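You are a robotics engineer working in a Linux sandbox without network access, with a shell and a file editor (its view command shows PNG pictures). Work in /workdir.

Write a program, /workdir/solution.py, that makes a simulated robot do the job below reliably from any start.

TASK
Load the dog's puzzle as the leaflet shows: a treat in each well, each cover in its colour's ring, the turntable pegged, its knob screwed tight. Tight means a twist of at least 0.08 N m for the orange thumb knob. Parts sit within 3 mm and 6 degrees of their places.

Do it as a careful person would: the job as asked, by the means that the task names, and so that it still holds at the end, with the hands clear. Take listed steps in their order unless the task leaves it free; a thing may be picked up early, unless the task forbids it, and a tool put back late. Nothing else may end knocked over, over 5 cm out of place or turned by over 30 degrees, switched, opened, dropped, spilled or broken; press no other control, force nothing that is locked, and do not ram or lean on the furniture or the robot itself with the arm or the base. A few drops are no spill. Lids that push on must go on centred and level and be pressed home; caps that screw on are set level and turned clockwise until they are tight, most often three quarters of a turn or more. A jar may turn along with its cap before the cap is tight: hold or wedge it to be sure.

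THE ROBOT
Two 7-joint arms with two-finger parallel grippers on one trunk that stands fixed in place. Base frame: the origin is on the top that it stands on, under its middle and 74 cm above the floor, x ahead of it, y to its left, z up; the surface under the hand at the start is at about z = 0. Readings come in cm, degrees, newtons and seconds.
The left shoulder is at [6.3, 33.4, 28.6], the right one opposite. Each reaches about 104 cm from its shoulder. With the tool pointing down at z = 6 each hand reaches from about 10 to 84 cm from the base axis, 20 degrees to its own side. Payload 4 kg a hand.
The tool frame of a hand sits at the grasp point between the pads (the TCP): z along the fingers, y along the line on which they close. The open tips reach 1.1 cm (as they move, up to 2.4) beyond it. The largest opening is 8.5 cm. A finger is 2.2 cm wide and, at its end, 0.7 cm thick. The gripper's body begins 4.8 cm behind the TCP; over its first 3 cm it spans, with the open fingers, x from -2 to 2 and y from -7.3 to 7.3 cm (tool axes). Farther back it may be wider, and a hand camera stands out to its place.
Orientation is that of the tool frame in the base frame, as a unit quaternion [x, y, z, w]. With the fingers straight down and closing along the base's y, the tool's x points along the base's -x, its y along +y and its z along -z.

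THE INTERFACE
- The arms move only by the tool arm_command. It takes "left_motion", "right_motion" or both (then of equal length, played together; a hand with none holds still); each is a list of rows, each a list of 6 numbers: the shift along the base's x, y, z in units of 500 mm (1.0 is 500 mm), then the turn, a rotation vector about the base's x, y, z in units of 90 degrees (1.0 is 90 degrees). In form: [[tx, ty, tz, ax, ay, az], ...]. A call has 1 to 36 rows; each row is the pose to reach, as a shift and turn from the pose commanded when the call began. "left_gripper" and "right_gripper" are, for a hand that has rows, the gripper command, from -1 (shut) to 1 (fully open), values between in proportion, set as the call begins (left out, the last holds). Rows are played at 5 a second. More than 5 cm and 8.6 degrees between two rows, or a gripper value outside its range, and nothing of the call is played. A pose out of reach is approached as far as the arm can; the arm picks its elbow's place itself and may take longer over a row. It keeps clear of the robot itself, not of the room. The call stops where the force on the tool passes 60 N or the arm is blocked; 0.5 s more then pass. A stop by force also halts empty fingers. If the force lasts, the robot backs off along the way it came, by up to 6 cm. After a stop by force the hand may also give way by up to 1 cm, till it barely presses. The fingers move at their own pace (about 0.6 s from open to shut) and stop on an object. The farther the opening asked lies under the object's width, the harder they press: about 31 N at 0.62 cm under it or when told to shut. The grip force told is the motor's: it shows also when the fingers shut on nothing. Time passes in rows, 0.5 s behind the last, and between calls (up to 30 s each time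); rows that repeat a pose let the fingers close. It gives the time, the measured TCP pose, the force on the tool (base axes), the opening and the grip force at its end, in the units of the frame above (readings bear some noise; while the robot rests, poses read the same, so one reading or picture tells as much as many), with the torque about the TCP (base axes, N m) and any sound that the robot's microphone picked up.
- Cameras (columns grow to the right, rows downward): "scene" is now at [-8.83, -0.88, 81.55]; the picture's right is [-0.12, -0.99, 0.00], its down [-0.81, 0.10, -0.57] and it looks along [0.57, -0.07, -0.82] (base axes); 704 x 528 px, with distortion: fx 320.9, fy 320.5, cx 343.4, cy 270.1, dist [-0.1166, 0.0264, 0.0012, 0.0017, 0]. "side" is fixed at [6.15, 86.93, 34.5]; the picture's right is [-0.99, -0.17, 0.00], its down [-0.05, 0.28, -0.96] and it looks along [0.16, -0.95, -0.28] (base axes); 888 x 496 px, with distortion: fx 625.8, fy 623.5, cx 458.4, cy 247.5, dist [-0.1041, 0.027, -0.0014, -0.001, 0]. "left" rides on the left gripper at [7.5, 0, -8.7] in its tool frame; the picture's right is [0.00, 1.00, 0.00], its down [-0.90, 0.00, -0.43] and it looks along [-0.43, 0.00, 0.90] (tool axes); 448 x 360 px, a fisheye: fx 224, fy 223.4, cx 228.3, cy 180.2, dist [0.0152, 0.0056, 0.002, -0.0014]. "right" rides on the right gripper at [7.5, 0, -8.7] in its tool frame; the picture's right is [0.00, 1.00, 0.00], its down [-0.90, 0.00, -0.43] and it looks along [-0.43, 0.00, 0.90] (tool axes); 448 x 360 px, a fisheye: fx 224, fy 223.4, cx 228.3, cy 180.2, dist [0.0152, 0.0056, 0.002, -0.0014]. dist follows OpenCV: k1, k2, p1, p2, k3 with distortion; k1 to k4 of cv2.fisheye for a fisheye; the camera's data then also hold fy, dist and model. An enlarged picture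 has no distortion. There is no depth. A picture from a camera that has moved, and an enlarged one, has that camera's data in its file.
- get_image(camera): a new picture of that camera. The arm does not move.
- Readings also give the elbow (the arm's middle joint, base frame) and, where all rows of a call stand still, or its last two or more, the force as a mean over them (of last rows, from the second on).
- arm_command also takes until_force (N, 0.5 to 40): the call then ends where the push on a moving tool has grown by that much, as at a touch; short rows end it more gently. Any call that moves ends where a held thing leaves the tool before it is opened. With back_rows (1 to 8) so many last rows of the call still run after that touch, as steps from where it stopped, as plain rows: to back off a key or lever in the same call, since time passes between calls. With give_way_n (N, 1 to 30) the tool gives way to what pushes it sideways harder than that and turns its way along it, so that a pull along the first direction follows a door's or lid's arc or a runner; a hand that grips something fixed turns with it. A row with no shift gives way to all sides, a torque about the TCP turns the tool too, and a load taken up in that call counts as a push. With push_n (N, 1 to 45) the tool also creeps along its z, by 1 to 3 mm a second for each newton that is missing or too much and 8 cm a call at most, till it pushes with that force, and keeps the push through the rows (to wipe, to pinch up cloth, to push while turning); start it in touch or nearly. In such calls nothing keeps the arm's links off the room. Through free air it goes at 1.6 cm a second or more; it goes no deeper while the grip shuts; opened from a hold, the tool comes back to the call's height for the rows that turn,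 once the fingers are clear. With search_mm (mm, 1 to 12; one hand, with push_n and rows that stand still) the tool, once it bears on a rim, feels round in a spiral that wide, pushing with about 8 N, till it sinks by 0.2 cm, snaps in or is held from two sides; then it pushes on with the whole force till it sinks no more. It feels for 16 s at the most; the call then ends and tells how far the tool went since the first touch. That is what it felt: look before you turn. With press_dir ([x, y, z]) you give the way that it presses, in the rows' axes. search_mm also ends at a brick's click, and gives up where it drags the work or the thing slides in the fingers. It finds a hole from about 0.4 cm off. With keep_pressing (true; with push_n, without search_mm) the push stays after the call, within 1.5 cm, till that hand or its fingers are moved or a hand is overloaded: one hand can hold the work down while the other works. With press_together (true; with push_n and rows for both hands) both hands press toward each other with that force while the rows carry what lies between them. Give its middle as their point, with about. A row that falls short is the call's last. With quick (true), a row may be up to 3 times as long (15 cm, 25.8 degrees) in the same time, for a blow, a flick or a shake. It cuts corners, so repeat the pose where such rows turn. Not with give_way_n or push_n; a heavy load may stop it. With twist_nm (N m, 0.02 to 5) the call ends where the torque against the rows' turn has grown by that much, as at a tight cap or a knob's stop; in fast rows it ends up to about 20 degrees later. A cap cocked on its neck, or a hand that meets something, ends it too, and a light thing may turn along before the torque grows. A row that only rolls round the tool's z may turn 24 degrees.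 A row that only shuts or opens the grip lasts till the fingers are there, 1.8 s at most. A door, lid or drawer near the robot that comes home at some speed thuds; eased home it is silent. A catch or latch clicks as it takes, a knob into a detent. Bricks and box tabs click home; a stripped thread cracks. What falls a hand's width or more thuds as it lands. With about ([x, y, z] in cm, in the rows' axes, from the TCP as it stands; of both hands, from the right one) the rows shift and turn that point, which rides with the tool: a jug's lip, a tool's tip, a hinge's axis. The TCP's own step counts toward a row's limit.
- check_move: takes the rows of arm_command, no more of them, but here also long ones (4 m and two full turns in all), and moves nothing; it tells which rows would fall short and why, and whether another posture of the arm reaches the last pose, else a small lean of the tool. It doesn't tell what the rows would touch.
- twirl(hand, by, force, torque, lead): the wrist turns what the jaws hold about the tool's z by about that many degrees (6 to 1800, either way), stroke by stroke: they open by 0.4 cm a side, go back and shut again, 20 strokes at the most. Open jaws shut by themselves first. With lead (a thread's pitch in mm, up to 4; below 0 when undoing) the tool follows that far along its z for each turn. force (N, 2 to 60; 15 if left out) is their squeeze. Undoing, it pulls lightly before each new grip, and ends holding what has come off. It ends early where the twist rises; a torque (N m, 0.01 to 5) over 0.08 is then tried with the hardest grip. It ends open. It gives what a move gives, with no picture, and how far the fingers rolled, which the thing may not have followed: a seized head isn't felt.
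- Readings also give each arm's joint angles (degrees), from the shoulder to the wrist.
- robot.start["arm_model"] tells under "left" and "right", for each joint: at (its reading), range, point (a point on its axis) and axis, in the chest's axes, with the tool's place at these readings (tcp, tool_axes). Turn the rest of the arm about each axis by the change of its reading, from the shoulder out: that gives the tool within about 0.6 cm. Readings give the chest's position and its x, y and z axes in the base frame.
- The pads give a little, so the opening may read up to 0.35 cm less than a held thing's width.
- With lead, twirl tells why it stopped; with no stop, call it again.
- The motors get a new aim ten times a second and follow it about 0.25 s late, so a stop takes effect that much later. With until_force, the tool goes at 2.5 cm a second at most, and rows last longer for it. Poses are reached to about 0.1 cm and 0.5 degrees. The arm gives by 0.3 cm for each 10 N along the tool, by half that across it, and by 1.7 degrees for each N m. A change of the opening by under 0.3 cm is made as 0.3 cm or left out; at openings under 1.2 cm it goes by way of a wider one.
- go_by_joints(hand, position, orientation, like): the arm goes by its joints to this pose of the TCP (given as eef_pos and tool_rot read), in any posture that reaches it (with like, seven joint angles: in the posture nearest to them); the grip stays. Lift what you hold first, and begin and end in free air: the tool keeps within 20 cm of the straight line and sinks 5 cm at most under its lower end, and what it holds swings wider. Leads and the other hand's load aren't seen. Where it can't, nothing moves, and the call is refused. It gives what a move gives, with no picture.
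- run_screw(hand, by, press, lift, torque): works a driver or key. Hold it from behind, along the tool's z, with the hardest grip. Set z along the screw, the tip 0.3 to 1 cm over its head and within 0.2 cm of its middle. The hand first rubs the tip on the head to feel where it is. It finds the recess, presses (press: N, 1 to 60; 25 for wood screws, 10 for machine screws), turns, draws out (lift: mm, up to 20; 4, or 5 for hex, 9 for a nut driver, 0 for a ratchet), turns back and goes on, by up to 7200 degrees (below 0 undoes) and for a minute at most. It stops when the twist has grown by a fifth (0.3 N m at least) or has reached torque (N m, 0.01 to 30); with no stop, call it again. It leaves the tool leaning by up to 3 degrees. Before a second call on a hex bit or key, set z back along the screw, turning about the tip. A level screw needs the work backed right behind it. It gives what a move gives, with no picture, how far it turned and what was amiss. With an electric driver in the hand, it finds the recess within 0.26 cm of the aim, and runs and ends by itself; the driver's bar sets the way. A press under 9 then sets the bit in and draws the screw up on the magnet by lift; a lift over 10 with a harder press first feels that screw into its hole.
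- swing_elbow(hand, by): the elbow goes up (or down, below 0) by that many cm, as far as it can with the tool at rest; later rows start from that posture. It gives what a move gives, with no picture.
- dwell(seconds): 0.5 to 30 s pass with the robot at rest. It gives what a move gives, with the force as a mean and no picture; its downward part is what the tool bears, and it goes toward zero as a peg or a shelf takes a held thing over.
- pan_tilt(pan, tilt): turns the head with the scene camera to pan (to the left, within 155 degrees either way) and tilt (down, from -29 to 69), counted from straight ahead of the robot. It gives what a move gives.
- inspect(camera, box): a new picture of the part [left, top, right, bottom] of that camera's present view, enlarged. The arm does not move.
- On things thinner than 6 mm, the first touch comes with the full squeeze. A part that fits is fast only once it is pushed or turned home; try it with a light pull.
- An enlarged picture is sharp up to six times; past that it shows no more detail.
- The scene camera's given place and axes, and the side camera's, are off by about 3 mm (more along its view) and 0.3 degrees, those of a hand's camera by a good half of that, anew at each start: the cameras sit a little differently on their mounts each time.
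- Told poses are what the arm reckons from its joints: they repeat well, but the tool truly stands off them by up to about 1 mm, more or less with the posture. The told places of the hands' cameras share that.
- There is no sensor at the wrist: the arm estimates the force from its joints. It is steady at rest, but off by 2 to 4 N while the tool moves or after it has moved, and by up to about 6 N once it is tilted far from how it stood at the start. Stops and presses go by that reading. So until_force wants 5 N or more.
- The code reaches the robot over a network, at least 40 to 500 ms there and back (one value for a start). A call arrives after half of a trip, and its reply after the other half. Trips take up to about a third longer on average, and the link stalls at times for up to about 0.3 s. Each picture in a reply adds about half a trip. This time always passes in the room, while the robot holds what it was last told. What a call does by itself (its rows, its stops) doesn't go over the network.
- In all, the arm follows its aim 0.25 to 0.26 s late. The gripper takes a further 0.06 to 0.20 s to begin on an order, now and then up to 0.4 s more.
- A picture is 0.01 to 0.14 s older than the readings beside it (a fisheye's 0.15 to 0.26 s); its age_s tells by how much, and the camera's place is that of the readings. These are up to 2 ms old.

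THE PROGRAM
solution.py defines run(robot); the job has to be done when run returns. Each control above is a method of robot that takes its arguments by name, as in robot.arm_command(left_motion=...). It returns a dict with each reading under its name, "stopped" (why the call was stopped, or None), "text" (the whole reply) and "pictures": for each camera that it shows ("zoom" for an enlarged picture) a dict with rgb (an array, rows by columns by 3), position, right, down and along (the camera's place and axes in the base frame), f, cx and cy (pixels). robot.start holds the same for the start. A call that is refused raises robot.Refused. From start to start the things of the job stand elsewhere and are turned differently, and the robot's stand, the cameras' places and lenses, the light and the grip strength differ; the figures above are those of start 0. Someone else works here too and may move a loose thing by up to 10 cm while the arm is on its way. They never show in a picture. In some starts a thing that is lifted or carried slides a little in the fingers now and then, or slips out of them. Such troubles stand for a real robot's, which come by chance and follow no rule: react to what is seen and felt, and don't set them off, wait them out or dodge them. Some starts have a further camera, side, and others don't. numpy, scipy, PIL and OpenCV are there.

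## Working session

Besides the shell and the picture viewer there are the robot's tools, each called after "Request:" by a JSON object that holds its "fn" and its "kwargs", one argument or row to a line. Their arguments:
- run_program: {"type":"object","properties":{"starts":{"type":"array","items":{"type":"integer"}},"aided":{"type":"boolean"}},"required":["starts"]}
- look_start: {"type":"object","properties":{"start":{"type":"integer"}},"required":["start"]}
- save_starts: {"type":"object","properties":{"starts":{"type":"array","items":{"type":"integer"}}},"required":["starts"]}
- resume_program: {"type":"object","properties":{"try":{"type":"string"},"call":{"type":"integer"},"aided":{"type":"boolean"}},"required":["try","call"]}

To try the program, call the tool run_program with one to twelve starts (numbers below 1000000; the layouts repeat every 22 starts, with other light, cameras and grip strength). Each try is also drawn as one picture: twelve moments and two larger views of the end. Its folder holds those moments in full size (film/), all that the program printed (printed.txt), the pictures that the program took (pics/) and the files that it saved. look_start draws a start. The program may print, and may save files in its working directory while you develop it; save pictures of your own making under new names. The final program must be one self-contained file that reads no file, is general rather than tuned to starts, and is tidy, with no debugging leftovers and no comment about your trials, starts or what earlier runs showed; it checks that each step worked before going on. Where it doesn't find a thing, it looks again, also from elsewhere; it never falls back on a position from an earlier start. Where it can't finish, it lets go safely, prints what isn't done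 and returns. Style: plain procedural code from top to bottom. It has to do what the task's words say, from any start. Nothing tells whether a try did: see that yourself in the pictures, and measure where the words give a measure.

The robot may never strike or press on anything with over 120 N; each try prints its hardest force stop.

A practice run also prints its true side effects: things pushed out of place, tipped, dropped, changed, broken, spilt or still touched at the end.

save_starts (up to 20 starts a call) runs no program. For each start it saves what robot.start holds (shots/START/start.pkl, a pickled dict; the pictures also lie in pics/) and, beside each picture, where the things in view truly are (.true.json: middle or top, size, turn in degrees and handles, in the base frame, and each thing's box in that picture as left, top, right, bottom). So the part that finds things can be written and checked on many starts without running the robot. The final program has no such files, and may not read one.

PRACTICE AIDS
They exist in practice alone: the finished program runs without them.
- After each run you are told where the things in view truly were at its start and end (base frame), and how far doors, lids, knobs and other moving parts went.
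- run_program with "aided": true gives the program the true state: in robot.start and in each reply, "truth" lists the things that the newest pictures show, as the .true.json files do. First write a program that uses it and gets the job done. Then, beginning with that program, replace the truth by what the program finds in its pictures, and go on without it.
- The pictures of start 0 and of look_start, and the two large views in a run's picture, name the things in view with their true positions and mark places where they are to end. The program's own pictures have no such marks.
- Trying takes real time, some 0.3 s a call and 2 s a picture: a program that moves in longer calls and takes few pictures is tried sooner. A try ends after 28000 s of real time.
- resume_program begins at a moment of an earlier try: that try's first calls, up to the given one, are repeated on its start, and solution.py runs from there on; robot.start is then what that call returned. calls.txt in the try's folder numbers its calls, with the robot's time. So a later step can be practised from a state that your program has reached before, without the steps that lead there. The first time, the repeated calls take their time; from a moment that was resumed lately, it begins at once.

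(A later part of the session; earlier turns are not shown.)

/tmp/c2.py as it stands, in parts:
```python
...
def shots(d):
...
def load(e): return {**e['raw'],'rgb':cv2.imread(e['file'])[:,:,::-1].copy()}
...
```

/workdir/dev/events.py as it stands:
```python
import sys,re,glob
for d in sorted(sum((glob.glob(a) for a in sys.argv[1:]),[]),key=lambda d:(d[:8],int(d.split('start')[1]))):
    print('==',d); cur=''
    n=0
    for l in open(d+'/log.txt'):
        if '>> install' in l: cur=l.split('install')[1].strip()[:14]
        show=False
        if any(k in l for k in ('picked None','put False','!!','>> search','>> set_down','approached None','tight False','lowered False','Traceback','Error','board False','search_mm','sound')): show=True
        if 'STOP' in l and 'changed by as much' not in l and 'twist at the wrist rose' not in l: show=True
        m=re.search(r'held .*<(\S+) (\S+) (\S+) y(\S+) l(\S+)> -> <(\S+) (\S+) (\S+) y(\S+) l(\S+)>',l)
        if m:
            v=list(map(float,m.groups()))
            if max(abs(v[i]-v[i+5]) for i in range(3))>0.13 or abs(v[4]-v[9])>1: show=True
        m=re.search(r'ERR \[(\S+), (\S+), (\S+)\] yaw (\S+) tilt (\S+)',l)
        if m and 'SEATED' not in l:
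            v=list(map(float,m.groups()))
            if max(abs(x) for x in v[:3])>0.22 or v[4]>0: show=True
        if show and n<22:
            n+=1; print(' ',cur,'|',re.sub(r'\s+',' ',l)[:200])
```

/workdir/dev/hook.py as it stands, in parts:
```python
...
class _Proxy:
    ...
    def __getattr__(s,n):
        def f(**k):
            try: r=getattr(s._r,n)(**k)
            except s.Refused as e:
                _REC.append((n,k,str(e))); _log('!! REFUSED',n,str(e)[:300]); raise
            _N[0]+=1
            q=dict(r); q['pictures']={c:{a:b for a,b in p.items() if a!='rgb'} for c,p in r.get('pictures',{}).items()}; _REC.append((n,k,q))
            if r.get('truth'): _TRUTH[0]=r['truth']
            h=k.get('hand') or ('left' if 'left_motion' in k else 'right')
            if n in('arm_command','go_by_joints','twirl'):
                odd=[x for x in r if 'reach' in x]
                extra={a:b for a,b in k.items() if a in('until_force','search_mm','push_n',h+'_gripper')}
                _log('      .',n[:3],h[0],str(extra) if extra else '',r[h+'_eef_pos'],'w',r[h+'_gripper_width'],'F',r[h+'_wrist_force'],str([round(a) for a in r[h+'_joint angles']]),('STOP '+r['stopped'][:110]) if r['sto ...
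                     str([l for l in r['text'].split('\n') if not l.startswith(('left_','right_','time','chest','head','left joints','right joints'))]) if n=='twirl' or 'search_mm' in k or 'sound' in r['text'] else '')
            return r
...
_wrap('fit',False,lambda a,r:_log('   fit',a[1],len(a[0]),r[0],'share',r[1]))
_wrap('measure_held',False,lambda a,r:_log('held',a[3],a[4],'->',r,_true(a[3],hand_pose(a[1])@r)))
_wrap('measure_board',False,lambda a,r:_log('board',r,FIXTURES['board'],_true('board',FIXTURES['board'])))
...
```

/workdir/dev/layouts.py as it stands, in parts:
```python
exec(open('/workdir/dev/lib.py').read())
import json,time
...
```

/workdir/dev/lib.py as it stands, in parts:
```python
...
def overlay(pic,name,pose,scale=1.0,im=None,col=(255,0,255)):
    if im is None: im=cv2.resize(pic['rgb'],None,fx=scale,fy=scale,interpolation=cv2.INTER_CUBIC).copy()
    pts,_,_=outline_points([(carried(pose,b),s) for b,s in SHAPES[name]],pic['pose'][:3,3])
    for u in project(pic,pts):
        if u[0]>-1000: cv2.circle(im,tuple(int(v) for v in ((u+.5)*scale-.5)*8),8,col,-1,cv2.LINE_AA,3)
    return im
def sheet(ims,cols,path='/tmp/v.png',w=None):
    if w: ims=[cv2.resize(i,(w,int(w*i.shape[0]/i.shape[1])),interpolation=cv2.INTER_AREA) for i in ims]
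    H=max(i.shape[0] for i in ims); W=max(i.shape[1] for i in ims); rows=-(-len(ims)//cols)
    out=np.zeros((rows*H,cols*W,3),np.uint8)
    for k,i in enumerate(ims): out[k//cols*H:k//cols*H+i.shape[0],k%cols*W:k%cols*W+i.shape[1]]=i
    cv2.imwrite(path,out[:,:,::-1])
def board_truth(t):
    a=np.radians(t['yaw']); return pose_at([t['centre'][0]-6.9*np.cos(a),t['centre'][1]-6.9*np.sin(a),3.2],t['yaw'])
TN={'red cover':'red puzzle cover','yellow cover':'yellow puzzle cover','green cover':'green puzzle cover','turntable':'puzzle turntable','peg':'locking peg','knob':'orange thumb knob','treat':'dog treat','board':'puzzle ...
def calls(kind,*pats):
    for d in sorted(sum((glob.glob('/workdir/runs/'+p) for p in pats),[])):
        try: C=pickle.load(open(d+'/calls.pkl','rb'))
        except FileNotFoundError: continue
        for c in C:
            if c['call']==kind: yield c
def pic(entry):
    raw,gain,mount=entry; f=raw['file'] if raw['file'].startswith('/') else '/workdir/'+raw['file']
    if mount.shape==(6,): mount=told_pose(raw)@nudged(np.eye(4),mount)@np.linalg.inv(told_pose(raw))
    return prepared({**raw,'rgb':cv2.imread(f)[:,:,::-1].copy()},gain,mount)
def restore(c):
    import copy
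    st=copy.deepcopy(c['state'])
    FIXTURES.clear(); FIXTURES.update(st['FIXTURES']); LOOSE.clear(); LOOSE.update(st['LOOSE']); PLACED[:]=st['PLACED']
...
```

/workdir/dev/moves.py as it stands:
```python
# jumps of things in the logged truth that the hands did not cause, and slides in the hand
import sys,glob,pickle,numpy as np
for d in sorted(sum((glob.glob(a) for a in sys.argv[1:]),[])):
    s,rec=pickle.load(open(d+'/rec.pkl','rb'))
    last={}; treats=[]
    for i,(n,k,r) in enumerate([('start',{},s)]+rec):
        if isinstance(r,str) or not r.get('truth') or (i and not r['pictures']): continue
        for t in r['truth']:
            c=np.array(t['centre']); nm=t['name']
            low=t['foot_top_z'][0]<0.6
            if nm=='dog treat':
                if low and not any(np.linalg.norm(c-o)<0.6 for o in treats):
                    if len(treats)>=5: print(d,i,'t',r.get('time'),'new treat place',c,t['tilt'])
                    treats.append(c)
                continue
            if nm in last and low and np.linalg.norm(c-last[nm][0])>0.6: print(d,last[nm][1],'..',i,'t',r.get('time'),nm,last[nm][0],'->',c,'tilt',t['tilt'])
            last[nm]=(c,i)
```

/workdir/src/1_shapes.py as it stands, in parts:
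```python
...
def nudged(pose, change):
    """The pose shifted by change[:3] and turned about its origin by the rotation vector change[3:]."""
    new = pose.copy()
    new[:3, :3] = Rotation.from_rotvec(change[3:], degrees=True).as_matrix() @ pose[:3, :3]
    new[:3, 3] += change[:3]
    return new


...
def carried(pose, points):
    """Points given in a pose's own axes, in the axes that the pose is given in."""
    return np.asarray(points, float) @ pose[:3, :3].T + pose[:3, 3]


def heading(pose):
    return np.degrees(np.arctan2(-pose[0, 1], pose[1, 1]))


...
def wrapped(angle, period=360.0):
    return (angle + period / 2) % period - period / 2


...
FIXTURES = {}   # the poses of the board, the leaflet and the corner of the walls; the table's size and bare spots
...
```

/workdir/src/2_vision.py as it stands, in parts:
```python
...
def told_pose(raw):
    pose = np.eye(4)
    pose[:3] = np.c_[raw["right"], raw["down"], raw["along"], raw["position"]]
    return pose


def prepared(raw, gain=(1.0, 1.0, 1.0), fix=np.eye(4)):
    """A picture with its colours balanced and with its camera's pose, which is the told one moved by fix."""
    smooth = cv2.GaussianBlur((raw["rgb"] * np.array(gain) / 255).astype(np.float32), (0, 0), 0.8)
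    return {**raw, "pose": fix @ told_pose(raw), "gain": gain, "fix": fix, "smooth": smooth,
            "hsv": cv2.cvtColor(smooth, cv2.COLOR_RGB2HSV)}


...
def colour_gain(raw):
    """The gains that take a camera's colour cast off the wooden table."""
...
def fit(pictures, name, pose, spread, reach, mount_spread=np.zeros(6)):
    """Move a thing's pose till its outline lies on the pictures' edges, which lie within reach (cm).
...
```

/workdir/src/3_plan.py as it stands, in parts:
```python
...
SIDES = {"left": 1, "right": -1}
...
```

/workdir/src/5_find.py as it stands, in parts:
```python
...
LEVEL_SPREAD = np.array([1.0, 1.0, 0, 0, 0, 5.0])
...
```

```bash
cd /workdir; mkdir -p backup; cp -r src backup/src_012; python3 dev/events.py 'runs/012*'; for s in 1 7 8 20; do grep -n "twi \|push_n\|tight\|SEATED knob" runs/012_start$s/log.txt | cut -c1-250; done; cat runs/012_start1/printed.txt | tail; ls runs/012_start1
```

```text
== runs/012_start1
   |  28 31.4 survey turntable [<18.46 54.36 0.00 y116.4 l0.0>] ERR [-0.04, 0.66, 0.02] yaw -0.6 tilt 0 
   |  28 31.4 survey red cover [<28.17 -23.74 0.00 y-0.0 l0.0>] ERR [0.17, -0.24, -0.05] yaw 2.0 tilt 0 
  treat | 206 336.3 held treat <0.22 0.00 -3.26 y-0.0 l8.0> -> <0.17 -0.07 -3.26 y-0.0 l8.0> ERR [-0.1, -0.1, -0.02] yaw 0.4 tilt 1 
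  yellow cover | 397 827.1 held yellow cover <0.23 -0.01 -3.46 y-14.5 l7.7> -> <0.30 -0.08 -2.97 y-14.5 l7.7> ERR [-0.03, -0.0, 0.01] yaw -81.4 tilt 0 
== runs/012_start7
   |  26 27.4 survey peg [<63.44 38.35 0.00 y-0.0 l0.0>] ERR [0.34, 0.15, 0.0] yaw -37.0 tilt 0 
  treat |  75 119.0 held treat <0.08 -0.01 -3.16 y90.3 l0.4> -> <0.05 -0.13 -3.16 y90.3 l0.4> ERR [0.05, -0.14, -0.02] yaw 0.4 tilt 1 
  treat | 212 254.8 approached None 
  treat | 213 257.1 >> search treat 
  treat | 233 269.5 survey peg [<63.45 38.35 0.00 y-0.0 l0.0>] ERR [0.35, 0.15, 0.0] yaw -37.0 tilt 0 
  knob | 361 427.7 held knob <-0.00 -0.00 -3.11 y-44.8 l0.5> -> <-0.04 -0.03 -3.07 y-44.8 l0.5> ERR [-0.01, -0.08, 0.06] yaw -107.0 tilt 1 
== runs/012_start8
   |  27 28.1 survey peg [<55.13 30.93 0.00 y-0.0 l0.0>] ERR [0.13, 0.23, 0.0] yaw 100.0 tilt 0 
   |  27 28.1 survey red cover [<47.57 -22.60 0.00 y-0.0 l0.0>] ERR [0.27, -0.2, -0.05] yaw -131.0 tilt 0 
   |  27 28.1 survey treat [<28.99 -31.26 0.40 y36.5 l0.0> <21.77 -25.11 0.40 y11.6 l0.0> <27.76 -26.14 0.40 y4.8 l0.0> <23.25 -30.36 0.40 y30.4 l0.0> <26.06 -21.18 0.40 y24.3 l0.0>] ERR [0.09, -0.26, -0.0
  treat |  79 128.5 held treat <0.23 -0.00 -3.23 y-180.0 l8.0> -> <0.22 -0.14 -3.23 y-180.0 l8.0> ERR [-0.09, 0.08, 0.04] yaw -0.4 tilt 1 
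  treat | 114 166.9 held treat <0.04 -0.00 -3.14 y90.0 l0.3> -> <-0.11 -0.14 -3.14 y90.0 l0.3> ERR [-0.08, -0.09, 0.03] yaw 0.5 tilt 1 
  treat | 147 203.5 held treat <-0.02 0.00 -3.15 y-0.3 l0.2> -> <-0.01 -0.01 -3.15 y-0.3 l0.2> ERR [-0.11, 0.03, -0.04] yaw -0.5 tilt 1 
  treat | 184 243.1 held treat <0.48 0.00 -3.35 y-0.0 l16.2> -> <0.44 -0.08 -3.35 y-0.0 l16.2> ERR [-0.14, -0.01, -0.03] yaw -0.6 tilt 1 
  treat | 217 277.7 held treat <0.03 -0.00 -3.19 y90.1 l0.5> -> <0.03 -0.14 -3.19 y90.1 l0.5> ERR [-0.16, 0.15, 0.04] yaw 0.2 tilt 0 
  turntable | 247 316.0 . arm r [22.51 35.54 12.74] w 0.07 F [-0.10 -1.70 -1.60] [76, 68, -2, 24, 2, 88, -17] STOP stopped in row 7 (right hand): the held thing left the tool; the commanded pose is now the measured
  peg | 310 400.3 held peg <0.64 0.01 -5.44 y0.2 l8.0> -> <0.60 -0.03 -5.44 y0.2 l8.0> ERR [-0.08, 0.04, -0.01] yaw 100.1 tilt 1 
  green cover | 394 684.2 held green cover <0.03 -0.00 -3.49 y104.9 l0.1> -> <0.12 -0.06 -3.41 y104.9 l0.1> ERR [-0.07, 0.05, 0.03] yaw -57.5 tilt 3 
== runs/012_start20
   |  26 27.5 survey turntable [<32.36 35.60 0.00 y95.2 l0.0>] ERR [-0.24, -0.0, 0.02] yaw 0.2 tilt 0 
   |  26 27.5 survey peg [<51.86 42.68 0.00 y-0.0 l0.0>] ERR [-0.34, -0.02, 0.0] yaw 113.0 tilt 0 
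   |  26 27.5 survey red cover [<53.23 -19.60 0.00 y-0.0 l0.0>] ERR [-0.27, 0.2, -0.05] yaw -159.0 tilt 0 
  treat |  66 111.0 held treat <-0.04 -0.00 -3.16 y90.5 l0.1> -> <-0.05 0.01 -3.16 y90.5 l0.1> ERR [0.01, 0.04, -0.05] yaw 0.6 tilt 1 
  treat |  67 111.0 board False <24.09 1.30 3.20 y64.7 l0.0> ERR [-0.06, 0.15, 0.0] yaw -0.3 tilt 0 
  treat |  67 111.0 >> set_down left treat <-0.05 0.01 -3.16 y90.5 l0.1> [<41.00 -4.00 0.00 y-0.0 l0.0> <36.50 -13.00 0.00 y-0.0 l0.0> <42.50 -21.00 0.00 y-0.0 l0.0> <47.00 -12.00 0.00 y-0.0 l0.0>] 
  treat |  99 148.4 held treat <0.00 0.00 -3.12 y90.4 l0.1> -> <-0.13 -0.13 -3.12 y90.4 l0.1> ERR [-0.09, 0.23, -0.07] yaw -0.2 tilt 2 
  treat | 100 148.4 board True <24.19 1.42 3.20 y64.5 l0.0> ERR [0.05, 0.25, 0.0] yaw -0.5 tilt 0 
  treat | 118 167.7 approached None 
  treat | 261 312.1 held treat <0.22 -0.00 -3.23 y0.0 l7.8> -> <0.20 -0.15 -3.23 y0.0 l7.8> ERR [0.05, -0.08, 0.0] yaw -0.3 tilt 1 
404:322  520.8       . arm l {'push_n': 6} [25.22 13.55 9.03] w 3.19 F [-0.30 0.80 4.40] [-2, 36, -66, 134, 54, 43, 84]   
407:325  531.8       . twi l  [25.19 13.56 8.33] w 4.76 F [-1.00 -1.30 -0.60] [-5, 49, -78, 134, 63, 56, 162]   ['fingers rolled: 810.0', 'strokes: 6']
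410:328  597.0       . twi l  [25.20 13.51 8.53] w 4.76 F [-0.20 -1.10 -0.30] [-5, 50, -79, 134, 64, 57, 171]   ['fingers rolled: 730.0', 'strokes: 5']
413:331  659.7       . twi l  [25.19 13.49 8.52] w 4.81 F [0.10 -2.20 -0.30] [14, 26, -42, 134, 36, 30, 50] STOP the twist at the wrist rose to the torque asked for  ['fingers rolled: 373.0', 'strokes: 5', 'stopped: the twist at the wrist rose to the
416:334  712.4       . twi l  [25.20 13.54 8.84] w 4.73 F [-0.70 -3.00 -0.50] [11, 27, -46, 134, 39, 32, 59] STOP the twist at the wrist rose to the torque asked for  ['fingers rolled: 2.0', 'strokes: 2', 'stopped: the twist at the wrist rose to the 
417:334  725.2 tight True
422:338  728.5 SEATED knob <0.07 0.05 2.25 y-0.0 l0.0> ERR [0.03, 0.0, 0.8] yaw 162.6 tilt 0
461:367  433.8       . arm l {'push_n': 6} [31.41 9.29 9.06] w 3.20 F [-0.40 2.70 6.30] [0, 44, -64, 120, 52, 51, 88]   
464:370  443.8       . twi l  [31.41 9.37 8.35] w 4.73 F [-0.10 -2.80 0.30] [-3, 51, -72, 121, 60, 58, 170]   ['fingers rolled: 810.0', 'strokes: 6']
467:373  508.8       . twi l  [31.30 9.32 8.56] w 4.73 F [-0.90 -0.80 -0.50] [-1, 49, -70, 121, 59, 56, 161]   ['fingers rolled: 710.0', 'strokes: 5']
470:376  570.3       . twi l  [31.34 9.33 8.82] w 4.73 F [0.70 -1.00 0.20] [28, 28, -19, 121, 16, 34, 7] STOP the twist at the wrist rose to the torque asked for  ['fingers rolled: 399.0', 'strokes: 5', 'stopped: the twist at the wrist rose to the to
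473:379  623.5       . twi l  [31.33 9.32 8.84] w 4.67 F [-0.80 -1.20 -0.30] [28, 28, -21, 121, 18, 34, 11] STOP the twist at the wrist rose to the torque asked for  ['fingers rolled: 2.0', 'strokes: 2', 'stopped: the twist at the wrist rose to the t
474:379  635.5 tight True
479:383  638.0 SEATED knob <0.01 0.02 2.31 y0.0 l0.0> ERR [-0.0, 0.01, 0.8] yaw 86.3 tilt 0
452:356  453.4       . arm l {'push_n': 6} [21.04 9.81 9.17] w 3.15 F [-1.70 2.80 6.80] [10, 37, -66, 133, 53, 44, 82]   
455:359  463.5       . twi l  [21.08 9.83 8.30] w 4.76 F [-0.60 -0.70 -0.60] [6, 50, -80, 134, 65, 56, 168]   ['fingers rolled: 820.0', 'strokes: 6']
458:362  528.0       . twi l  [21.17 9.95 8.64] w 4.76 F [-1.60 -0.20 -0.20] [5, 50, -80, 134, 64, 57, 169]   ['fingers rolled: 720.0', 'strokes: 5']
461:365  590.7       . twi l  [21.14 9.97 8.55] w 4.76 F [-0.30 -0.70 1.20] [23, 26, -42, 135, 37, 29, 45] STOP the twist at the wrist rose to the torque asked for  ['fingers rolled: 373.0', 'strokes: 5', 'stopped: the twist at the wrist rose to the 
464:368  642.8       . twi l  [21.11 9.95 8.84] w 4.69 F [-0.30 -0.20 -0.70] [22, 26, -44, 135, 37, 30, 48] STOP the twist at the wrist rose to the torque asked for  ['fingers rolled: 2.0', 'strokes: 2', 'stopped: the twist at the wrist rose to the t
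465:368  654.4 tight True
470:372  657.0 SEATED knob <-0.01 -0.07 2.35 y0.0 l0.0> ERR [-0.08, 0.03, 0.8] yaw -37.9 tilt 0
471:362  427.3       . arm l {'push_n': 6} [24.11 1.36 9.10] w 3.19 F [-0.10 3.70 4.80] [18, 44, -63, 118, 52, 52, 94]   
474:365  437.1       . twi l  [24.18 1.30 8.29] w 4.77 F [-0.80 0.20 -0.50] [16, 52, -72, 118, 61, 60, 166]   ['fingers rolled: 800.0', 'strokes: 5']
477:368  500.9       . twi l  [24.16 1.22 8.64] w 4.77 F [-1.30 1.10 -1.20] [16, 52, -72, 118, 60, 60, 166]   ['fingers rolled: 720.0', 'strokes: 5']
480:371  562.4       . twi l  [24.10 1.27 8.86] w 4.67 F [0.30 1.30 -0.30] [42, 30, -24, 118, 21, 36, 12] STOP the twist at the wrist rose to the torque asked for  ['fingers rolled: 399.0', 'strokes: 5', 'stopped: the twist at the wrist rose to the t
483:374  615.8       . twi l  [24.09 1.26 8.78] w 4.60 F [-1.20 1.70 0.00] [42, 30, -25, 119, 22, 36, 14] STOP the twist at the wrist rose to the torque asked for  ['fingers rolled: 1.0', 'strokes: 2', 'stopped: the twist at the wrist rose to the tor
484:374  627.6 tight True
490:378  630.1 SEATED knob <0.06 0.04 2.22 y-0.0 l0.0> ERR [-0.05, -0.04, 0.8] yaw 104.6 tilt 0
Done: the puzzle is loaded.
sim 906.4 real 1250 calls 443
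calls.txt
film
film.png
log.txt
pics
printed.txt
rec.pkl
solution.py
```

View /workdir/runs/012_start7/film.png

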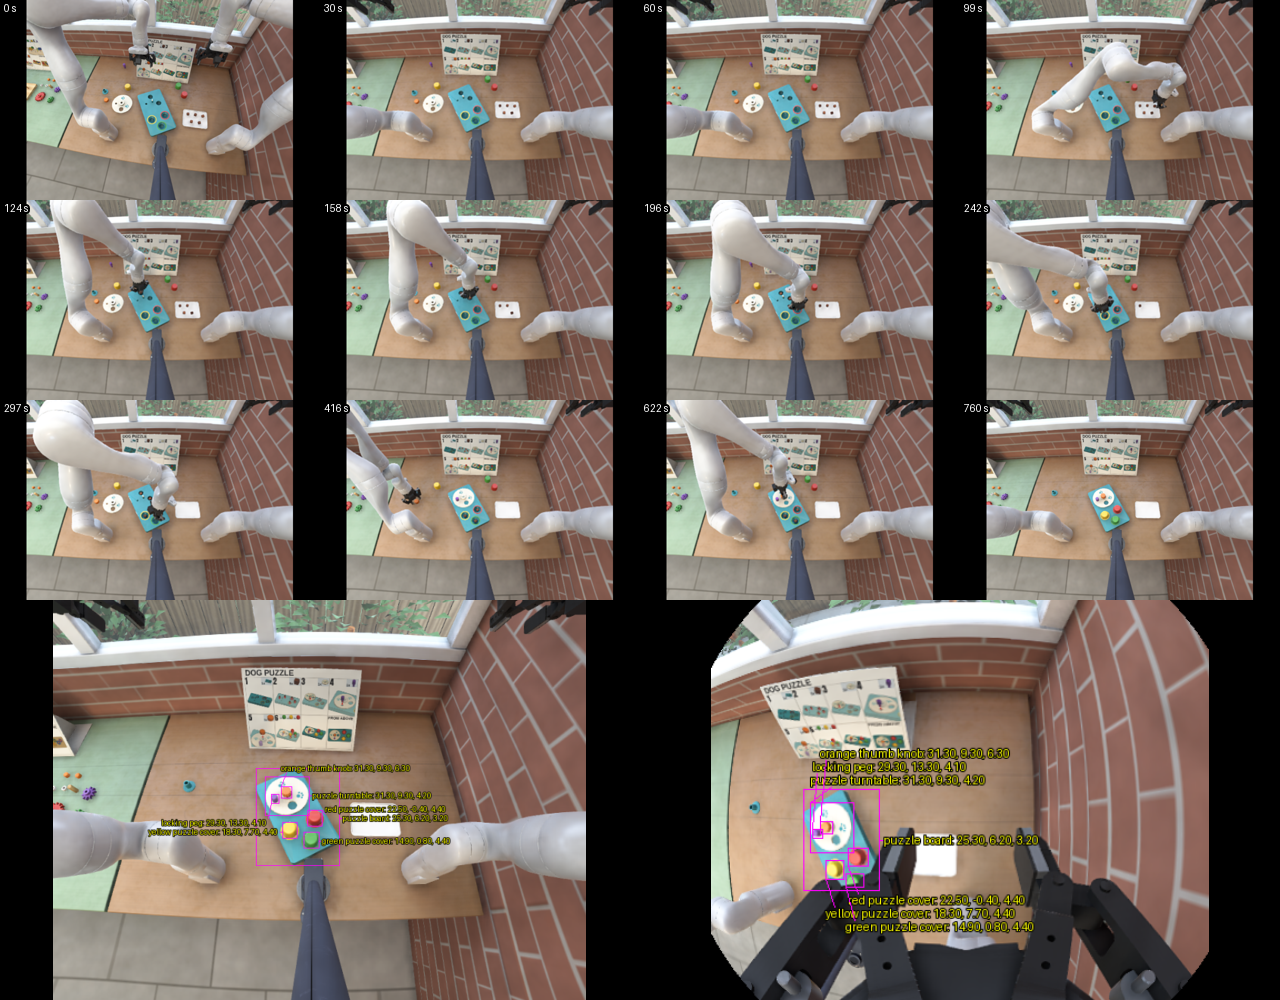

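```bash
cd /workdir && python3 dev/moves.py 'runs/012*'; awk '$1>=60 && $1<=69' runs/012_start20/log.txt | cut -c1-200; echo; awk '$1>=95 && $1<=125' runs/012_start20/log.txt | cut -c1-200; echo; awk '$1>=205 && $1<=236' runs/012_start7/log.txt | cut -c1-200 | grep -v "fit [tpkgyr]"; python3 dev/harvest.py 'runs/012*'
```

```text
runs/012_start20 73 t None new treat place [41.1 -4.1  0.9] 0
runs/012_start20 117 t None new treat place [ 23.1 -29.    1.3] 0
runs/012_start7 211 t None new treat place [ 22.  -21.3   1.3] 0
runs/012_start8 243 .. 251 t None puzzle turntable [22.4 35.6  1. ] -> [21.8 35.9  1. ] tilt 0
 60  101.8       . arm l  [23.94 -29.16 3.54] w 3.29 F [-1.50 1.30 0.00] [73, 61, -1, 57, 1, 62, -15]   
 61  102.5       . arm l {'left_gripper': -1.0} [23.93 -29.17 3.56] w 1.60 F [-1.30 1.40 0.70] [73, 61, -1, 57, 1, 62, -14]   
 62  103.9       . arm l  [23.93 -29.12 12.62] w 1.60 F [-1.10 1.30 -1.50] [73, 55, -2, 52, 2, 73, -14]   
 62  105.9 picked <-0.04 -0.00 -3.16 y90.5 l0.1>
 63  105.9       . go_ l  [22.17 -2.77 12.70] w 1.60 F [-1.30 0.80 -1.30] [65, 25, -1, 112, 1, 43, 50]   
 66  111.0    fit treat 1 <-0.05 0.01 -3.16 y90.5 l0.1> share 0.68
 66  111.0 held treat <-0.04 -0.00 -3.16 y90.5 l0.1> -> <-0.05 0.01 -3.16 y90.5 l0.1> ERR [0.01, 0.04, -0.05] yaw 0.6 tilt 1
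 67  111.0    fit board 2 <24.34 1.76 3.20 y64.4 l0.0> share 0.25
 67  111.0    fit board 2 <24.31 1.66 3.20 y64.3 l0.0> share 0.23
 67  111.0 board False <24.09 1.30 3.20 y64.7 l0.0> ERR [-0.06, 0.15, 0.0] yaw -0.3 tilt 0
 67  111.0 put [False <-0.05 0.01 -3.16 y90.5 l0.1>]
 67  111.0 >> set_down  left treat <-0.05 0.01 -3.16 y90.5 l0.1> [<41.00 -4.00 0.00 y-0.0 l0.0> <36.50 -13.00 0.00 y-0.0 l0.0> <42.50 -21.00 0.00 y-0.0 l0.0> <47.00 -12.00 0.00 y-0.0 l0.0>]
 68  111.0       . go_ l  [41.04 -4.06 12.63] w 1.60 F [-0.80 2.00 -0.60] [46, 38, -1, 88, 1, 54, 43]   
 69  114.0       . arm l {'until_force': 7} [41.03 -4.10 3.15] w 1.60 F [-1.20 2.00 3.30] [46, 46, -2, 92, 2, 42, 43]   

 95  143.5       . arm l  [40.96 -4.06 12.74] w 1.60 F [0.90 0.80 -0.20] [45, 37, -2, 89, 1, 54, 43]   
 95  145.5 picked <0.00 0.00 -3.12 y90.4 l0.1>
 96  145.5       . go_ l  [22.13 -2.72 12.62] w 1.60 F [0.90 1.40 -2.00] [65, 25, -1, 112, 0, 43, 50]   
 99  148.4    fit treat 1 <-0.13 -0.13 -3.12 y90.4 l0.1> share 0.75
 99  148.4 held treat <0.00 0.00 -3.12 y90.4 l0.1> -> <-0.13 -0.13 -3.12 y90.4 l0.1> ERR [-0.09, 0.23, -0.07] yaw -0.2 tilt 2
100  148.4    fit board 2 <24.34 1.75 3.20 y64.5 l0.0> share 0.25
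100  148.4    fit board 2 <24.19 1.42 3.20 y64.5 l0.0> share 0.35
100  148.4 board True <24.19 1.42 3.20 y64.5 l0.0> ERR [0.05, 0.25, 0.0] yaw -0.5 tilt 0
100  148.4 >> lower  left treat <-0.13 -0.13 -3.12 y90.4 l0.1> <22.32 -2.81 5.85 y-115.9 l0.1>
101  148.4       . arm l  [22.32 -2.81 12.60] w 1.60 F [0.10 1.10 -1.10] [64, 25, -1, 112, 0, 43, 50]   
102  150.3       . arm l  [22.30 -2.82 6.62] w 1.60 F [0.50 2.00 -1.30] [65, 32, -1, 115, 1, 32, 49]   
103  151.7       . arm l {'until_force': 6} [22.32 -2.84 5.87] w 1.60 F [0.50 0.90 -1.10] [65, 33, -1, 115, 1, 31, 49]   
103  153.5 lowered True dz 0.02 dxy [0.01, -0.02]
103  153.5 put [True <-0.13 -0.13 -3.12 y90.4 l0.1>]
104  153.5       . arm l {'left_gripper': -0.4117647058823529} [22.31 -2.83 5.87] w 2.49 F [0.40 0.90 -1.10] [65, 33, -1, 115, 1, 31, 49]   
105  154.7       . arm l  [22.31 -2.81 13.57] w 2.49 F [-1.20 0.30 -1.90] [64, 24, -2, 111, 1, 45, 49]   
107  157.5    fit board 1 <24.17 1.31 3.20 y64.6 l0.0> share 0.46
107  157.5    fit board 1 <24.17 1.31 3.20 y64.6 l0.0> share 0.46
107  157.5 board True <24.17 1.31 3.20 y64.6 l0.0> ERR [0.03, 0.15, 0.0] yaw -0.4 tilt 0
108  157.5 SEATED treat <-4.50 0.00 -2.20 y0.0 l0.0> ERR [-0.06, 0.05, -0.05] yaw 1.6 tilt 0
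108  157.5 >> install  treat
108  157.5 plan treat <23.28 -23.96 0.40 y-1.1 l0.0> -> [left <23.28 -23.96 3.55 y-91.1 l0.0> None]
109  157.5       . arm l {'left_gripper': -0.22352941176470598} [22.29 -2.82 13.53] w 3.29 F [-1.20 0.30 -1.90] [64, 24, -2, 111, 1, 45, 49]   
110  159.6       . go_ l  [23.26 -23.94 12.62] w 3.29 F [0.40 -0.30 -1.40] [73, 48, -1, 68, 1, 65, 18]   
113  163.4    fit treat 1 <23.30 -23.93 0.40 y-1.4 l0.0> share 0.91
113  163.4    fit treat 1 <23.30 -23.93 0.40 y-1.2 l0.0> share 0.91
113  163.4    fit treat 1 <23.30 -23.93 0.40 y-1.7 l0.0> share 0.91
113  163.4 sight treat <23.30 -23.93 0.40 y-1.4 l0.0> ERR [-0.1, 0.07, -0.05] yaw -0.4 tilt 0
114  163.4       . arm l  [23.29 -23.88 5.62] w 3.29 F [-1.30 0.60 -1.30] [72, 52, -1, 72, 1, 56, 18]   
115  165.8       . arm l  [23.31 -23.92 5.73] w 3.29 F [-1.70 1.20 -1.30] [72, 52, -1, 72, 1, 56, 18]   
118  167.7    fit treat 1 <23.07 -28.90 0.40 y4.1 l0.0> share 1.00
118  167.7    fit treat 1 <23.07 -28.90 0.40 y4.3 l0.0> share 1.00
118  167.7    fit treat 1 <23.07 -28.90 0.40 y3.9 l0.0> share 1.00
118  167.7 sight treat <23.07 -28.90 0.40 y4.1 l0.0> ERR [-0.03, 0.1, -0.05] yaw 0.1 tilt 0
118  167.7 approached None
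119  167.7       . arm l  [23.38 -23.99 13.53] w 3.29 F [-0.90 1.10 -1.10] [72, 47, -2, 67, 1, 66, 18]   
119  169.8 plan treat <23.07 -28.90 0.40 y4.1 l0.0> -> [left <23.07 -28.90 3.55 y-85.9 l0.0> None]
120  169.8       . arm l {'left_gripper': -0.22352941176470598} [23.36 -23.99 13.48] w 3.29 F [-1.00 1.20 -1.00] [72, 47, -2, 67, 1, 66, 18]   
121  170.8       . go_ l  [23.06 -28.92 12.65] w 3.29 F [0.50 0.70 -0.20] [74, 55, 0, 53, 0, 73, 11]   
124  173.3    fit treat 1 <23.06 -28.91 0.40 y4.1 l0.0> share 1.00
124  173.3    fit treat 1 <23.06 -28.91 0.40 y4.4 l0.0> share 1.00
124  173.3    fit treat 1 <23.06 -28.91 0.40 y3.9 l0.0> share 1.00
124  173.3 sight treat <23.06 -28.91 0.40 y4.1 l0.0> ERR [-0.04, 0.09, -0.05] yaw 0.1 tilt 0
125  173.3       . arm l  [23.05 -28.84 5.62] w 3.29 F [-1.10 0.30 0.50] [74, 59, 0, 58, 1, 64, 11]   

205  248.2       . arm l  [26.42 -16.27 5.75] w 3.28 F [0.30 -1.30 0.50] [62, 47, -1, 84, -8, 52, -64]   
206  250.6       . arm l  [26.49 -16.35 5.88] w 3.28 F [0.60 -1.20 0.50] [62, 48, -1, 83, -9, 52, -65]   
207  251.3       . arm l  [26.38 -16.36 5.84] w 3.28 F [1.10 -1.50 -0.20] [62, 47, -1, 84, -9, 52, -65]   
208  252.1       . arm l  [26.49 -16.25 5.76] w 3.28 F [0.00 -1.30 -0.10] [62, 48, -1, 84, -8, 52, -64]   
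209  252.9       . arm l  [26.38 -16.31 5.84] w 3.28 F [-0.30 -1.90 -1.70] [63, 47, -1, 84, -8, 52, -65]   
212  254.8 sight treat None 
212  254.8 approached None
213  254.8       . arm l  [26.42 -16.27 13.52] w 3.28 F [-0.30 -0.30 -1.10] [63, 41, 0, 80, -8, 62, -66]   
213  257.1 >> search  treat
214  257.1       . go_ l  [43.78 5.45 42.37] w 3.28 F [1.10 -1.60 0.60] [36, 11, 3, 74, -4, 81, -35]   
215  259.6       . go_ l  [31.94 32.04 62.04] w 3.28 F [0.00 -1.30 1.10] [6, -19, 0, 68, 3, 101, -4]   
216  262.1       . arm l {'left_gripper': 1.0} [32.00 32.01 62.02] w 8.52 F [-0.40 -1.00 1.10] [6, -18, 0, 68, 3, 101, -4]   
217  263.5       . arm r {'right_gripper': 1.0} [32.01 -31.96 62.01] w 8.52 F [0.30 -0.90 -2.40] [5, -19, 0, 68, 3, 100, -4]   
226  269.5    fit leaflet 1 <74.08 10.05 0.00 y-4.6 l0.0> share 0.39
226  269.5    fit board 3 <31.41 9.25 3.20 y-152.7 l0.0> share 0.80
233  269.5 survey corner <74.94 -53.45 0.00 y-0.6 l0.0>
233  269.5 survey table [85.36, 119.86]
233  269.5 survey leaflet <74.08 10.05 0.00 y-4.6 l0.0>
233  269.5 survey board <31.41 9.25 3.20 y-152.7 l0.0>
233  269.5 survey turntable [<28.56 31.42 0.00 y-172.7 l0.0>] ERR [0.16, 0.12, 0.02] yaw 0.3 tilt 0
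233  269.5 survey peg [<63.45 38.35 0.00 y-0.0 l0.0>] ERR [0.35, 0.15, 0.0] yaw -37.0 tilt 0
233  269.5 survey knob [<29.83 44.08 0.00 y-0.0 l0.0>] ERR [0.13, 0.18, 0.0] yaw -107.0 tilt 0
233  269.5 survey green cover [<48.85 -8.57 0.00 y-0.0 l0.0>] ERR [0.15, -0.17, -0.05] yaw 82.0 tilt 0
233  269.5 survey yellow cover [<42.72 30.22 0.00 y-0.0 l0.0>] ERR [0.22, 0.12, -0.05] yaw -35.0 tilt 0
233  269.5 survey red cover [<41.33 -13.34 0.00 y-0.0 l0.0>] ERR [0.03, -0.14, -0.05] yaw 79.0 tilt 0
233  269.5 survey treat [<22.01 -21.44 0.40 y-4.8 l0.0>] ERR [0.01, -0.14, -0.05] yaw 0.2 tilt 0
233  269.5 survey stand [<36.36 46.88 0.00 y-0.0 l0.0>] 
233  269.5 plan treat <22.01 -21.44 0.40 y-4.8 l0.0> -> [left <21.99 -21.66 3.63 y-94.8 l8.0> None]
234  269.5       . arm l {'left_gripper': -0.22352941176470598} [32.00 32.01 62.02] w 3.28 F [-0.40 -1.30 1.10] [6, -18, 0, 68, 3, 101, -4]   
235  275.2       . go_ l  [43.76 2.70 43.46] w 3.28 F [-1.00 -1.00 1.00] [40, 16, -1, 66, 4, 88, 7]   
236  277.7       . go_ l  [21.93 -21.69 12.68] w 3.28 F [0.60 -0.80 0.50] [75, 50, -1, 64, 4, 74, 18]   
Done: the puzzle is loaded.
sim 760.0 real 17 calls 490
Done: the puzzle is loaded.
sim 764.6 real 17 calls 490
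Done: the puzzle is loaded.
sim 906.4 real 12 calls 443
Done: the puzzle is loaded.
sim 784.6 real 17 calls 475
```

```bash
cd /workdir && cat > /tmp/b1.py <<'EOF'
exec(open('/workdir/dev/lib.py').read())
C=pickle.load(open('runs/012_start20/calls.pkl','rb'))
import os
ims=[]
c=[c for c in C if c['call']=='measure_held'][0]
restore(c); wide=pic(c['pics'][0]); print(c['pics'][0][0]['file'],c['pics'][1][0]['file'])
B=board_truth([t for t in c['truth'] if t['name']=='puzzle board'][0])
s,rec=pickle.load(open('runs/012_start20/rec.pkl','rb'))
z=[r for n,k,r in rec][66]['pictures']['zoom']; f=sorted(glob.glob('runs/012_start20/pics/*.png'),key=lambda f:int(os.path.basename(f).split('_')[0])); i=f.index(c['pics'][1][0]['file'])
zoom=prepared({**z,'rgb':cv2.imread(f[i+1])[:,:,::-1].copy()},wide['gain'],wide['fix'])
p,sh,_=fit([wide,zoom],'board',FIXTURES['board'],LEVEL_SPREAD,1.0); print(p[:3,3],sh,B[:3,3])
ims=[overlay(wide,'board',B,1.6,overlay(wide,'board',p,1.6),(0,255,0)),overlay(zoom,'board',B,1.0,overlay(zoom,'board',p,1.0),(0,255,0))]
sheet(ims,2)
EOF
python3 /tmp/b1.py
```

```text
runs/012_start20/pics/080_left.png runs/012_start20/pics/081_zoom.png
[24.34  1.76  3.2 ] 0.24742268041237114 [24.18  1.15  3.2 ]
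```

View /tmp/v.png

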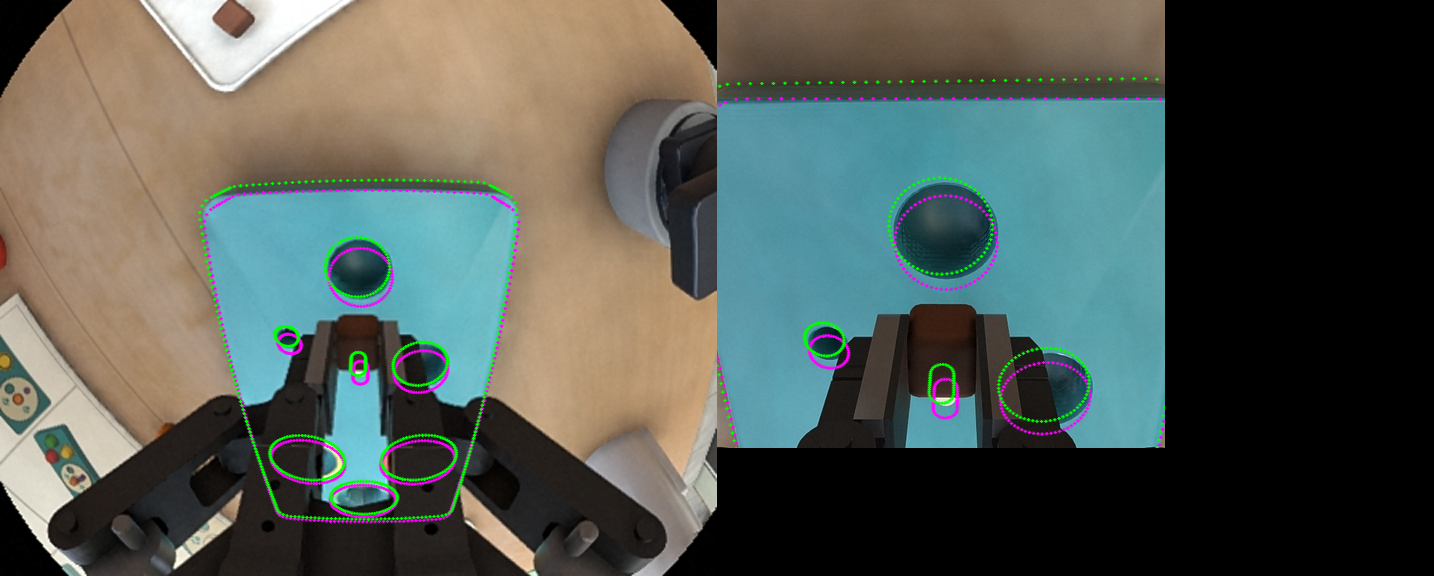

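```bash
cd /workdir && cp /tmp/c2.py dev/shots.py && cat > dev/boardset.py <<'EOF'
exec(open('/workdir/dev/shots.py').read().split("if __name__")[0])
out=[]
for d in sorted(sum((glob.glob(a) for a in sys.argv[1:]),[])):
    S=shots(d)
    for hand in SIDES:
        E=[e for e in S if e['cam']==hand]; W=[e for e in E if not e['zoom']]
        cal=[e for e in W if abs(e['H'][2,3]-15.2)<.2][:3]
        if len(cal)<3: continue
        gain=colour_gain(load(W[0])); M0=np.linalg.inv(W[0]['H'])@told_pose(W[0]['raw'])
        tb=lambda e:board_truth([t for t in e['truth'] if t['name']=='puzzle board'][0])
        P=[prepared(load(e),gain,e['H']@M0@np.linalg.inv(told_pose(e['raw']))) for e in cal]
        b,share,move=fit(P,'board',tb(cal[1]),LEVEL_SPREAD,1.6,np.full(6,0.2)); print(d,hand,'%.2f'%share,(b-tb(cal[1]))[:2,3],(M0@move)[:3,3],flush=True)
        for i,e in enumerate(E):
            if e['zoom'] or not any(t['name']=='puzzle board' for t in e['truth'] or []): continue
            B=tb(e)
            if np.linalg.norm((e['H'][:2,3]-carried(B,(6.9,0,0))[:2]))>17 or e['H'][2,3]>20: continue
            fix=e['H']@M0@move@np.linalg.inv(told_pose(e['raw'])); zs=[]
            for z in E[i+1:]:
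                if not z['zoom']: break
                zs.append(z)
            ent=lambda x:({**x['raw'],'file':x['file']},gain,fix)
            out.append(dict(run=d,hand=hand,H=e['H'],B=B,bias=(b-tb(cal[1]))[:2,3],view=[ent(e)]+[ent(z) for z in zs[-1:] if len(zs)>1 or 3.5<e['w']<3.9],w=e['w'],cal=any(e is c for c in cal)))
pickle.dump(out,open('/workdir/dev/boardset.pkl','wb')); print(len(out))
EOF
python3 dev/boardset.py 'runs/010*' 'runs/011*' 'runs/012*'
```

```text
runs/010_start0 left 0.95 [-0.04 -0.12] [ 7.52 -0.15  9.23]
runs/010_start0 right 0.93 [-0.07 -0.11] [7.3  0.06 8.58]
runs/010_start18 left 0.94 [-0.13  0.03] [7.53 0.01 8.81]
runs/010_start18 right 0.92 [-0.17 -0.01] [7.5 0.  8.7]
runs/010_start3 left 0.94 [ 0.02 -0.08] [ 7.26 -0.1   8.35]
runs/010_start3 right 0.91 [0.02 0.01] [7.43 0.05 8.73]
runs/011_start1 left 0.90 [0.08 0.09] [ 7.55 -0.02  8.83]
runs/011_start1 right 0.92 [0.05 0.02] [ 7.34 -0.19  8.64]
runs/011_start10 left 0.93 [-0.13 -0.09] [ 7.49 -0.13  9.02]
runs/011_start10 right 0.92 [-0.12 -0.1 ] [ 7.34 -0.09  8.91]
runs/011_start11 left 0.92 [-0.11  0.05] [ 7.87 -0.09  9.18]
runs/011_start13 left 0.66 [ 0.09 -0.09] [7.23 0.05 8.33]
runs/011_start13 right 0.94 [-0.01 -0.09] [7.44 0.05 8.8 ]
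runs/011_start14 left 0.94 [ 0.04 -0.16] [ 7.67 -0.1   8.63]
runs/011_start14 right 0.94 [ 0.05 -0.13] [ 7.69 -0.1   8.84]
runs/011_start15 left 0.96 [0.16 0.01] [7.57 0.15 8.9 ]
runs/011_start15 right 0.93 [ 0.16 -0.04] [ 7.4  -0.03  8.47]
runs/011_start4 left 0.94 [ 0.02 -0.01] [ 7.36 -0.07  8.47]
runs/011_start4 right 0.92 [ 0.04 -0.03] [7.51 0.02 8.77]
runs/011_start5 left 0.91 [-0.09  0.02] [ 7.66 -0.04  8.97]
runs/011_start5 right 0.91 [-0.13  0.07] [ 7.65 -0.11  8.91]
runs/011_start6 left 0.95 [-0.02 -0.11] [ 7.52 -0.13  8.84]
runs/011_start6 right 0.92 [-0.04 -0.13] [7.41 0.   8.93]
runs/011_start7 left 0.94 [-0.09 -0.06] [7.72 0.08 9.03]
runs/011_start7 right 0.91 [-0.12 -0.02] [ 7.74 -0.05  8.95]
runs/011_start8 left 0.93 [-0.12 -0.02] [7.54 0.15 8.9 ]
runs/011_start8 right 0.94 [-0.05 -0.04] [ 7.51 -0.04  8.95]
runs/011_start9 left 0.93 [ 0.09 -0.1 ] [ 7.33 -0.13  8.67]
runs/011_start9 right 0.93 [0.16 0.01] [7.54 0.06 8.56]
runs/012_start1 left 0.89 [0.07 0.09] [ 7.57 -0.06  8.84]
runs/012_start1 right 0.94 [0.04 0.03] [ 7.29 -0.17  8.67]
runs/012_start20 left 0.93 [0.03 0.14] [ 7.57 -0.34  8.84]
runs/012_start20 right 0.94 [0.06 0.08] [7.43 0.   8.74]
runs/012_start7 left 0.94 [-0.09 -0.06] [7.72 0.08 9.03]
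runs/012_start7 right 0.91 [-0.12 -0.04] [ 7.74 -0.06  8.96]
runs/012_start8 left 0.92 [-0.12 -0.05] [7.56 0.14 8.87]
runs/012_start8 right 0.94 [-0.06 -0.03] [ 7.48 -0.03  8.94]
508
```

```bash
cd /workdir && cat > /tmp/b2.py <<'EOF'
exec(open('/workdir/dev/lib.py').read())
D=[d for d in pickle.load(open('dev/boardset.pkl','rb')) if not d['cal']]
rng=np.random.default_rng(0); R=[]
half=int(sys.argv[1])
for k,d in enumerate(D):
    off=np.r_[rng.normal(0,.15,2),0,0,0,rng.normal(0,.3)]
    if k%2!=half: continue
    view=[pic(e) for e in d['view']]; prior=nudged(d['B'],off+np.r_[d['bias'],0,0,0,0])
    loc=carried(np.linalg.inv(d['B']),d['H'][:3,3]); loc[2]=0
    r=[]
    for reach in (1.0,0.5,0.2):
        p,sh,_=fit(view,'board',prior,LEVEL_SPREAD,reach)
        r.append((*((carried(p,loc)-carried(d['B'],loc))[:2]-d['bias']),wrapped(heading(p)-heading(d['B'])),sh))
    R.append((k,r))
pickle.dump(R,open('/tmp/b2_%d.pkl'%half,'wb'))
EOF
(python3 /tmp/b2.py 0 &); python3 /tmp/b2.py 1; sleep 8; cat > /tmp/b3.py <<'EOF'
import pickle,numpy as np
np.set_printoptions(precision=2,suppress=True,linewidth=200)
D=[d for d in pickle.load(open('/workdir/dev/boardset.pkl','rb')) if not d['cal']]
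R=sorted(pickle.load(open('/tmp/b2_0.pkl','rb'))+pickle.load(open('/tmp/b2_1.pkl','rb'))); A=np.array([r for k,r in R]); E=np.hypot(A[...,0],A[...,1])
best=A[...,3].argmax(1); Eb=E[np.arange(len(E)),best]
for n,e in zip(list(range(E.shape[1]))+['best'],list(E.T)+[Eb]): print(n,np.percentile(e,[50,90,97,99,100]))
print('share',np.percentile(A[...,3].max(1),[0,1,5,25,50,100]))
for i in np.argsort(-np.maximum(Eb,E[:,0]))[:14]: print(i,D[i]['run'],D[i]['hand'],len(D[i]['view']),D[i]['w'],E[i],A[i,:,3])
print(); 
for i in np.argsort(A[...,3].max(1))[:8]: print(i,D[i]['run'],D[i]['hand'],len(D[i]['view']),D[i]['w'],E[i],A[i,:,3])
EOF
python3 /tmp/b3.py
```

```text
0 [0.07 0.15 0.19 0.25 0.51]
1 [0.07 0.14 0.18 0.23 0.34]
2 [0.07 0.15 0.21 0.5  0.59]
best [0.07 0.14 0.18 0.19 0.21]
share [0.32 0.35 0.39 0.52 0.61 0.99]
330 runs/012_start20 left 2 1.6 [0.51 0.09 0.11] [0.24 0.44 0.46]
331 runs/012_start20 left 2 1.6 [0.5  0.13 0.13] [0.25 0.43 0.43]
169 runs/011_start15 left 2 2.16 [0.35 0.34 0.07] [0.41 0.41 0.42]
153 runs/011_start14 right 2 2.16 [0.31 0.31 0.1 ] [0.25 0.29 0.36]
129 runs/011_start13 right 2 2.16 [0.24 0.23 0.06] [0.26 0.3  0.34]
241 runs/011_start6 right 2 2.17 [0.24 0.24 0.08] [0.3  0.3  0.36]
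176 runs/011_start15 right 1 5.49 [0.21 0.21 0.21] [0.47 0.48 0.48]
66 runs/011_start1 left 2 1.65 [0.2  0.17 0.04] [0.28 0.3  0.5 ]
191 runs/011_start4 left 2 2.15 [0.2  0.19 0.05] [0.48 0.48 0.48]
278 runs/011_start8 left 2 4.69 [0.19 0.19 0.19] [0.39 0.39 0.39]
326 runs/012_start1 right 2 4.67 [0.19 0.19 0.48] [0.61 0.6  0.25]
86 runs/011_start10 left 2 4.64 [0.19 0.19 0.2 ] [0.35 0.35 0.2 ]
112 runs/011_start11 left 1 3.27 [0.19 0.2  0.21] [0.35 0.34 0.34]
324 runs/012_start1 right 2 1.65 [0.19 0.19 0.19] [0.88 0.87 0.87]

211 runs/011_start5 left 2 2.15 [0.14 0.11 0.06] [0.31 0.32 0.3 ]
129 runs/011_start13 right 2 2.16 [0.24 0.23 0.06] [0.26 0.3  0.34]
112 runs/011_start11 left 1 3.27 [0.19 0.2  0.21] [0.35 0.34 0.34]
296 runs/011_start9 left 2 4.67 [0.12 0.11 0.11] [0.34 0.35 0.35]
86 runs/011_start10 left 2 4.64 [0.19 0.19 0.2 ] [0.35 0.35 0.2 ]
81 runs/011_start10 left 1 2.45 [0.13 0.13 0.13] [0.36 0.36 0.35]
153 runs/011_start14 right 2 2.16 [0.31 0.31 0.1 ] [0.25 0.29 0.36]
241 runs/011_start6 right 2 2.17 [0.24 0.24 0.08] [0.3  0.3  0.36]
```

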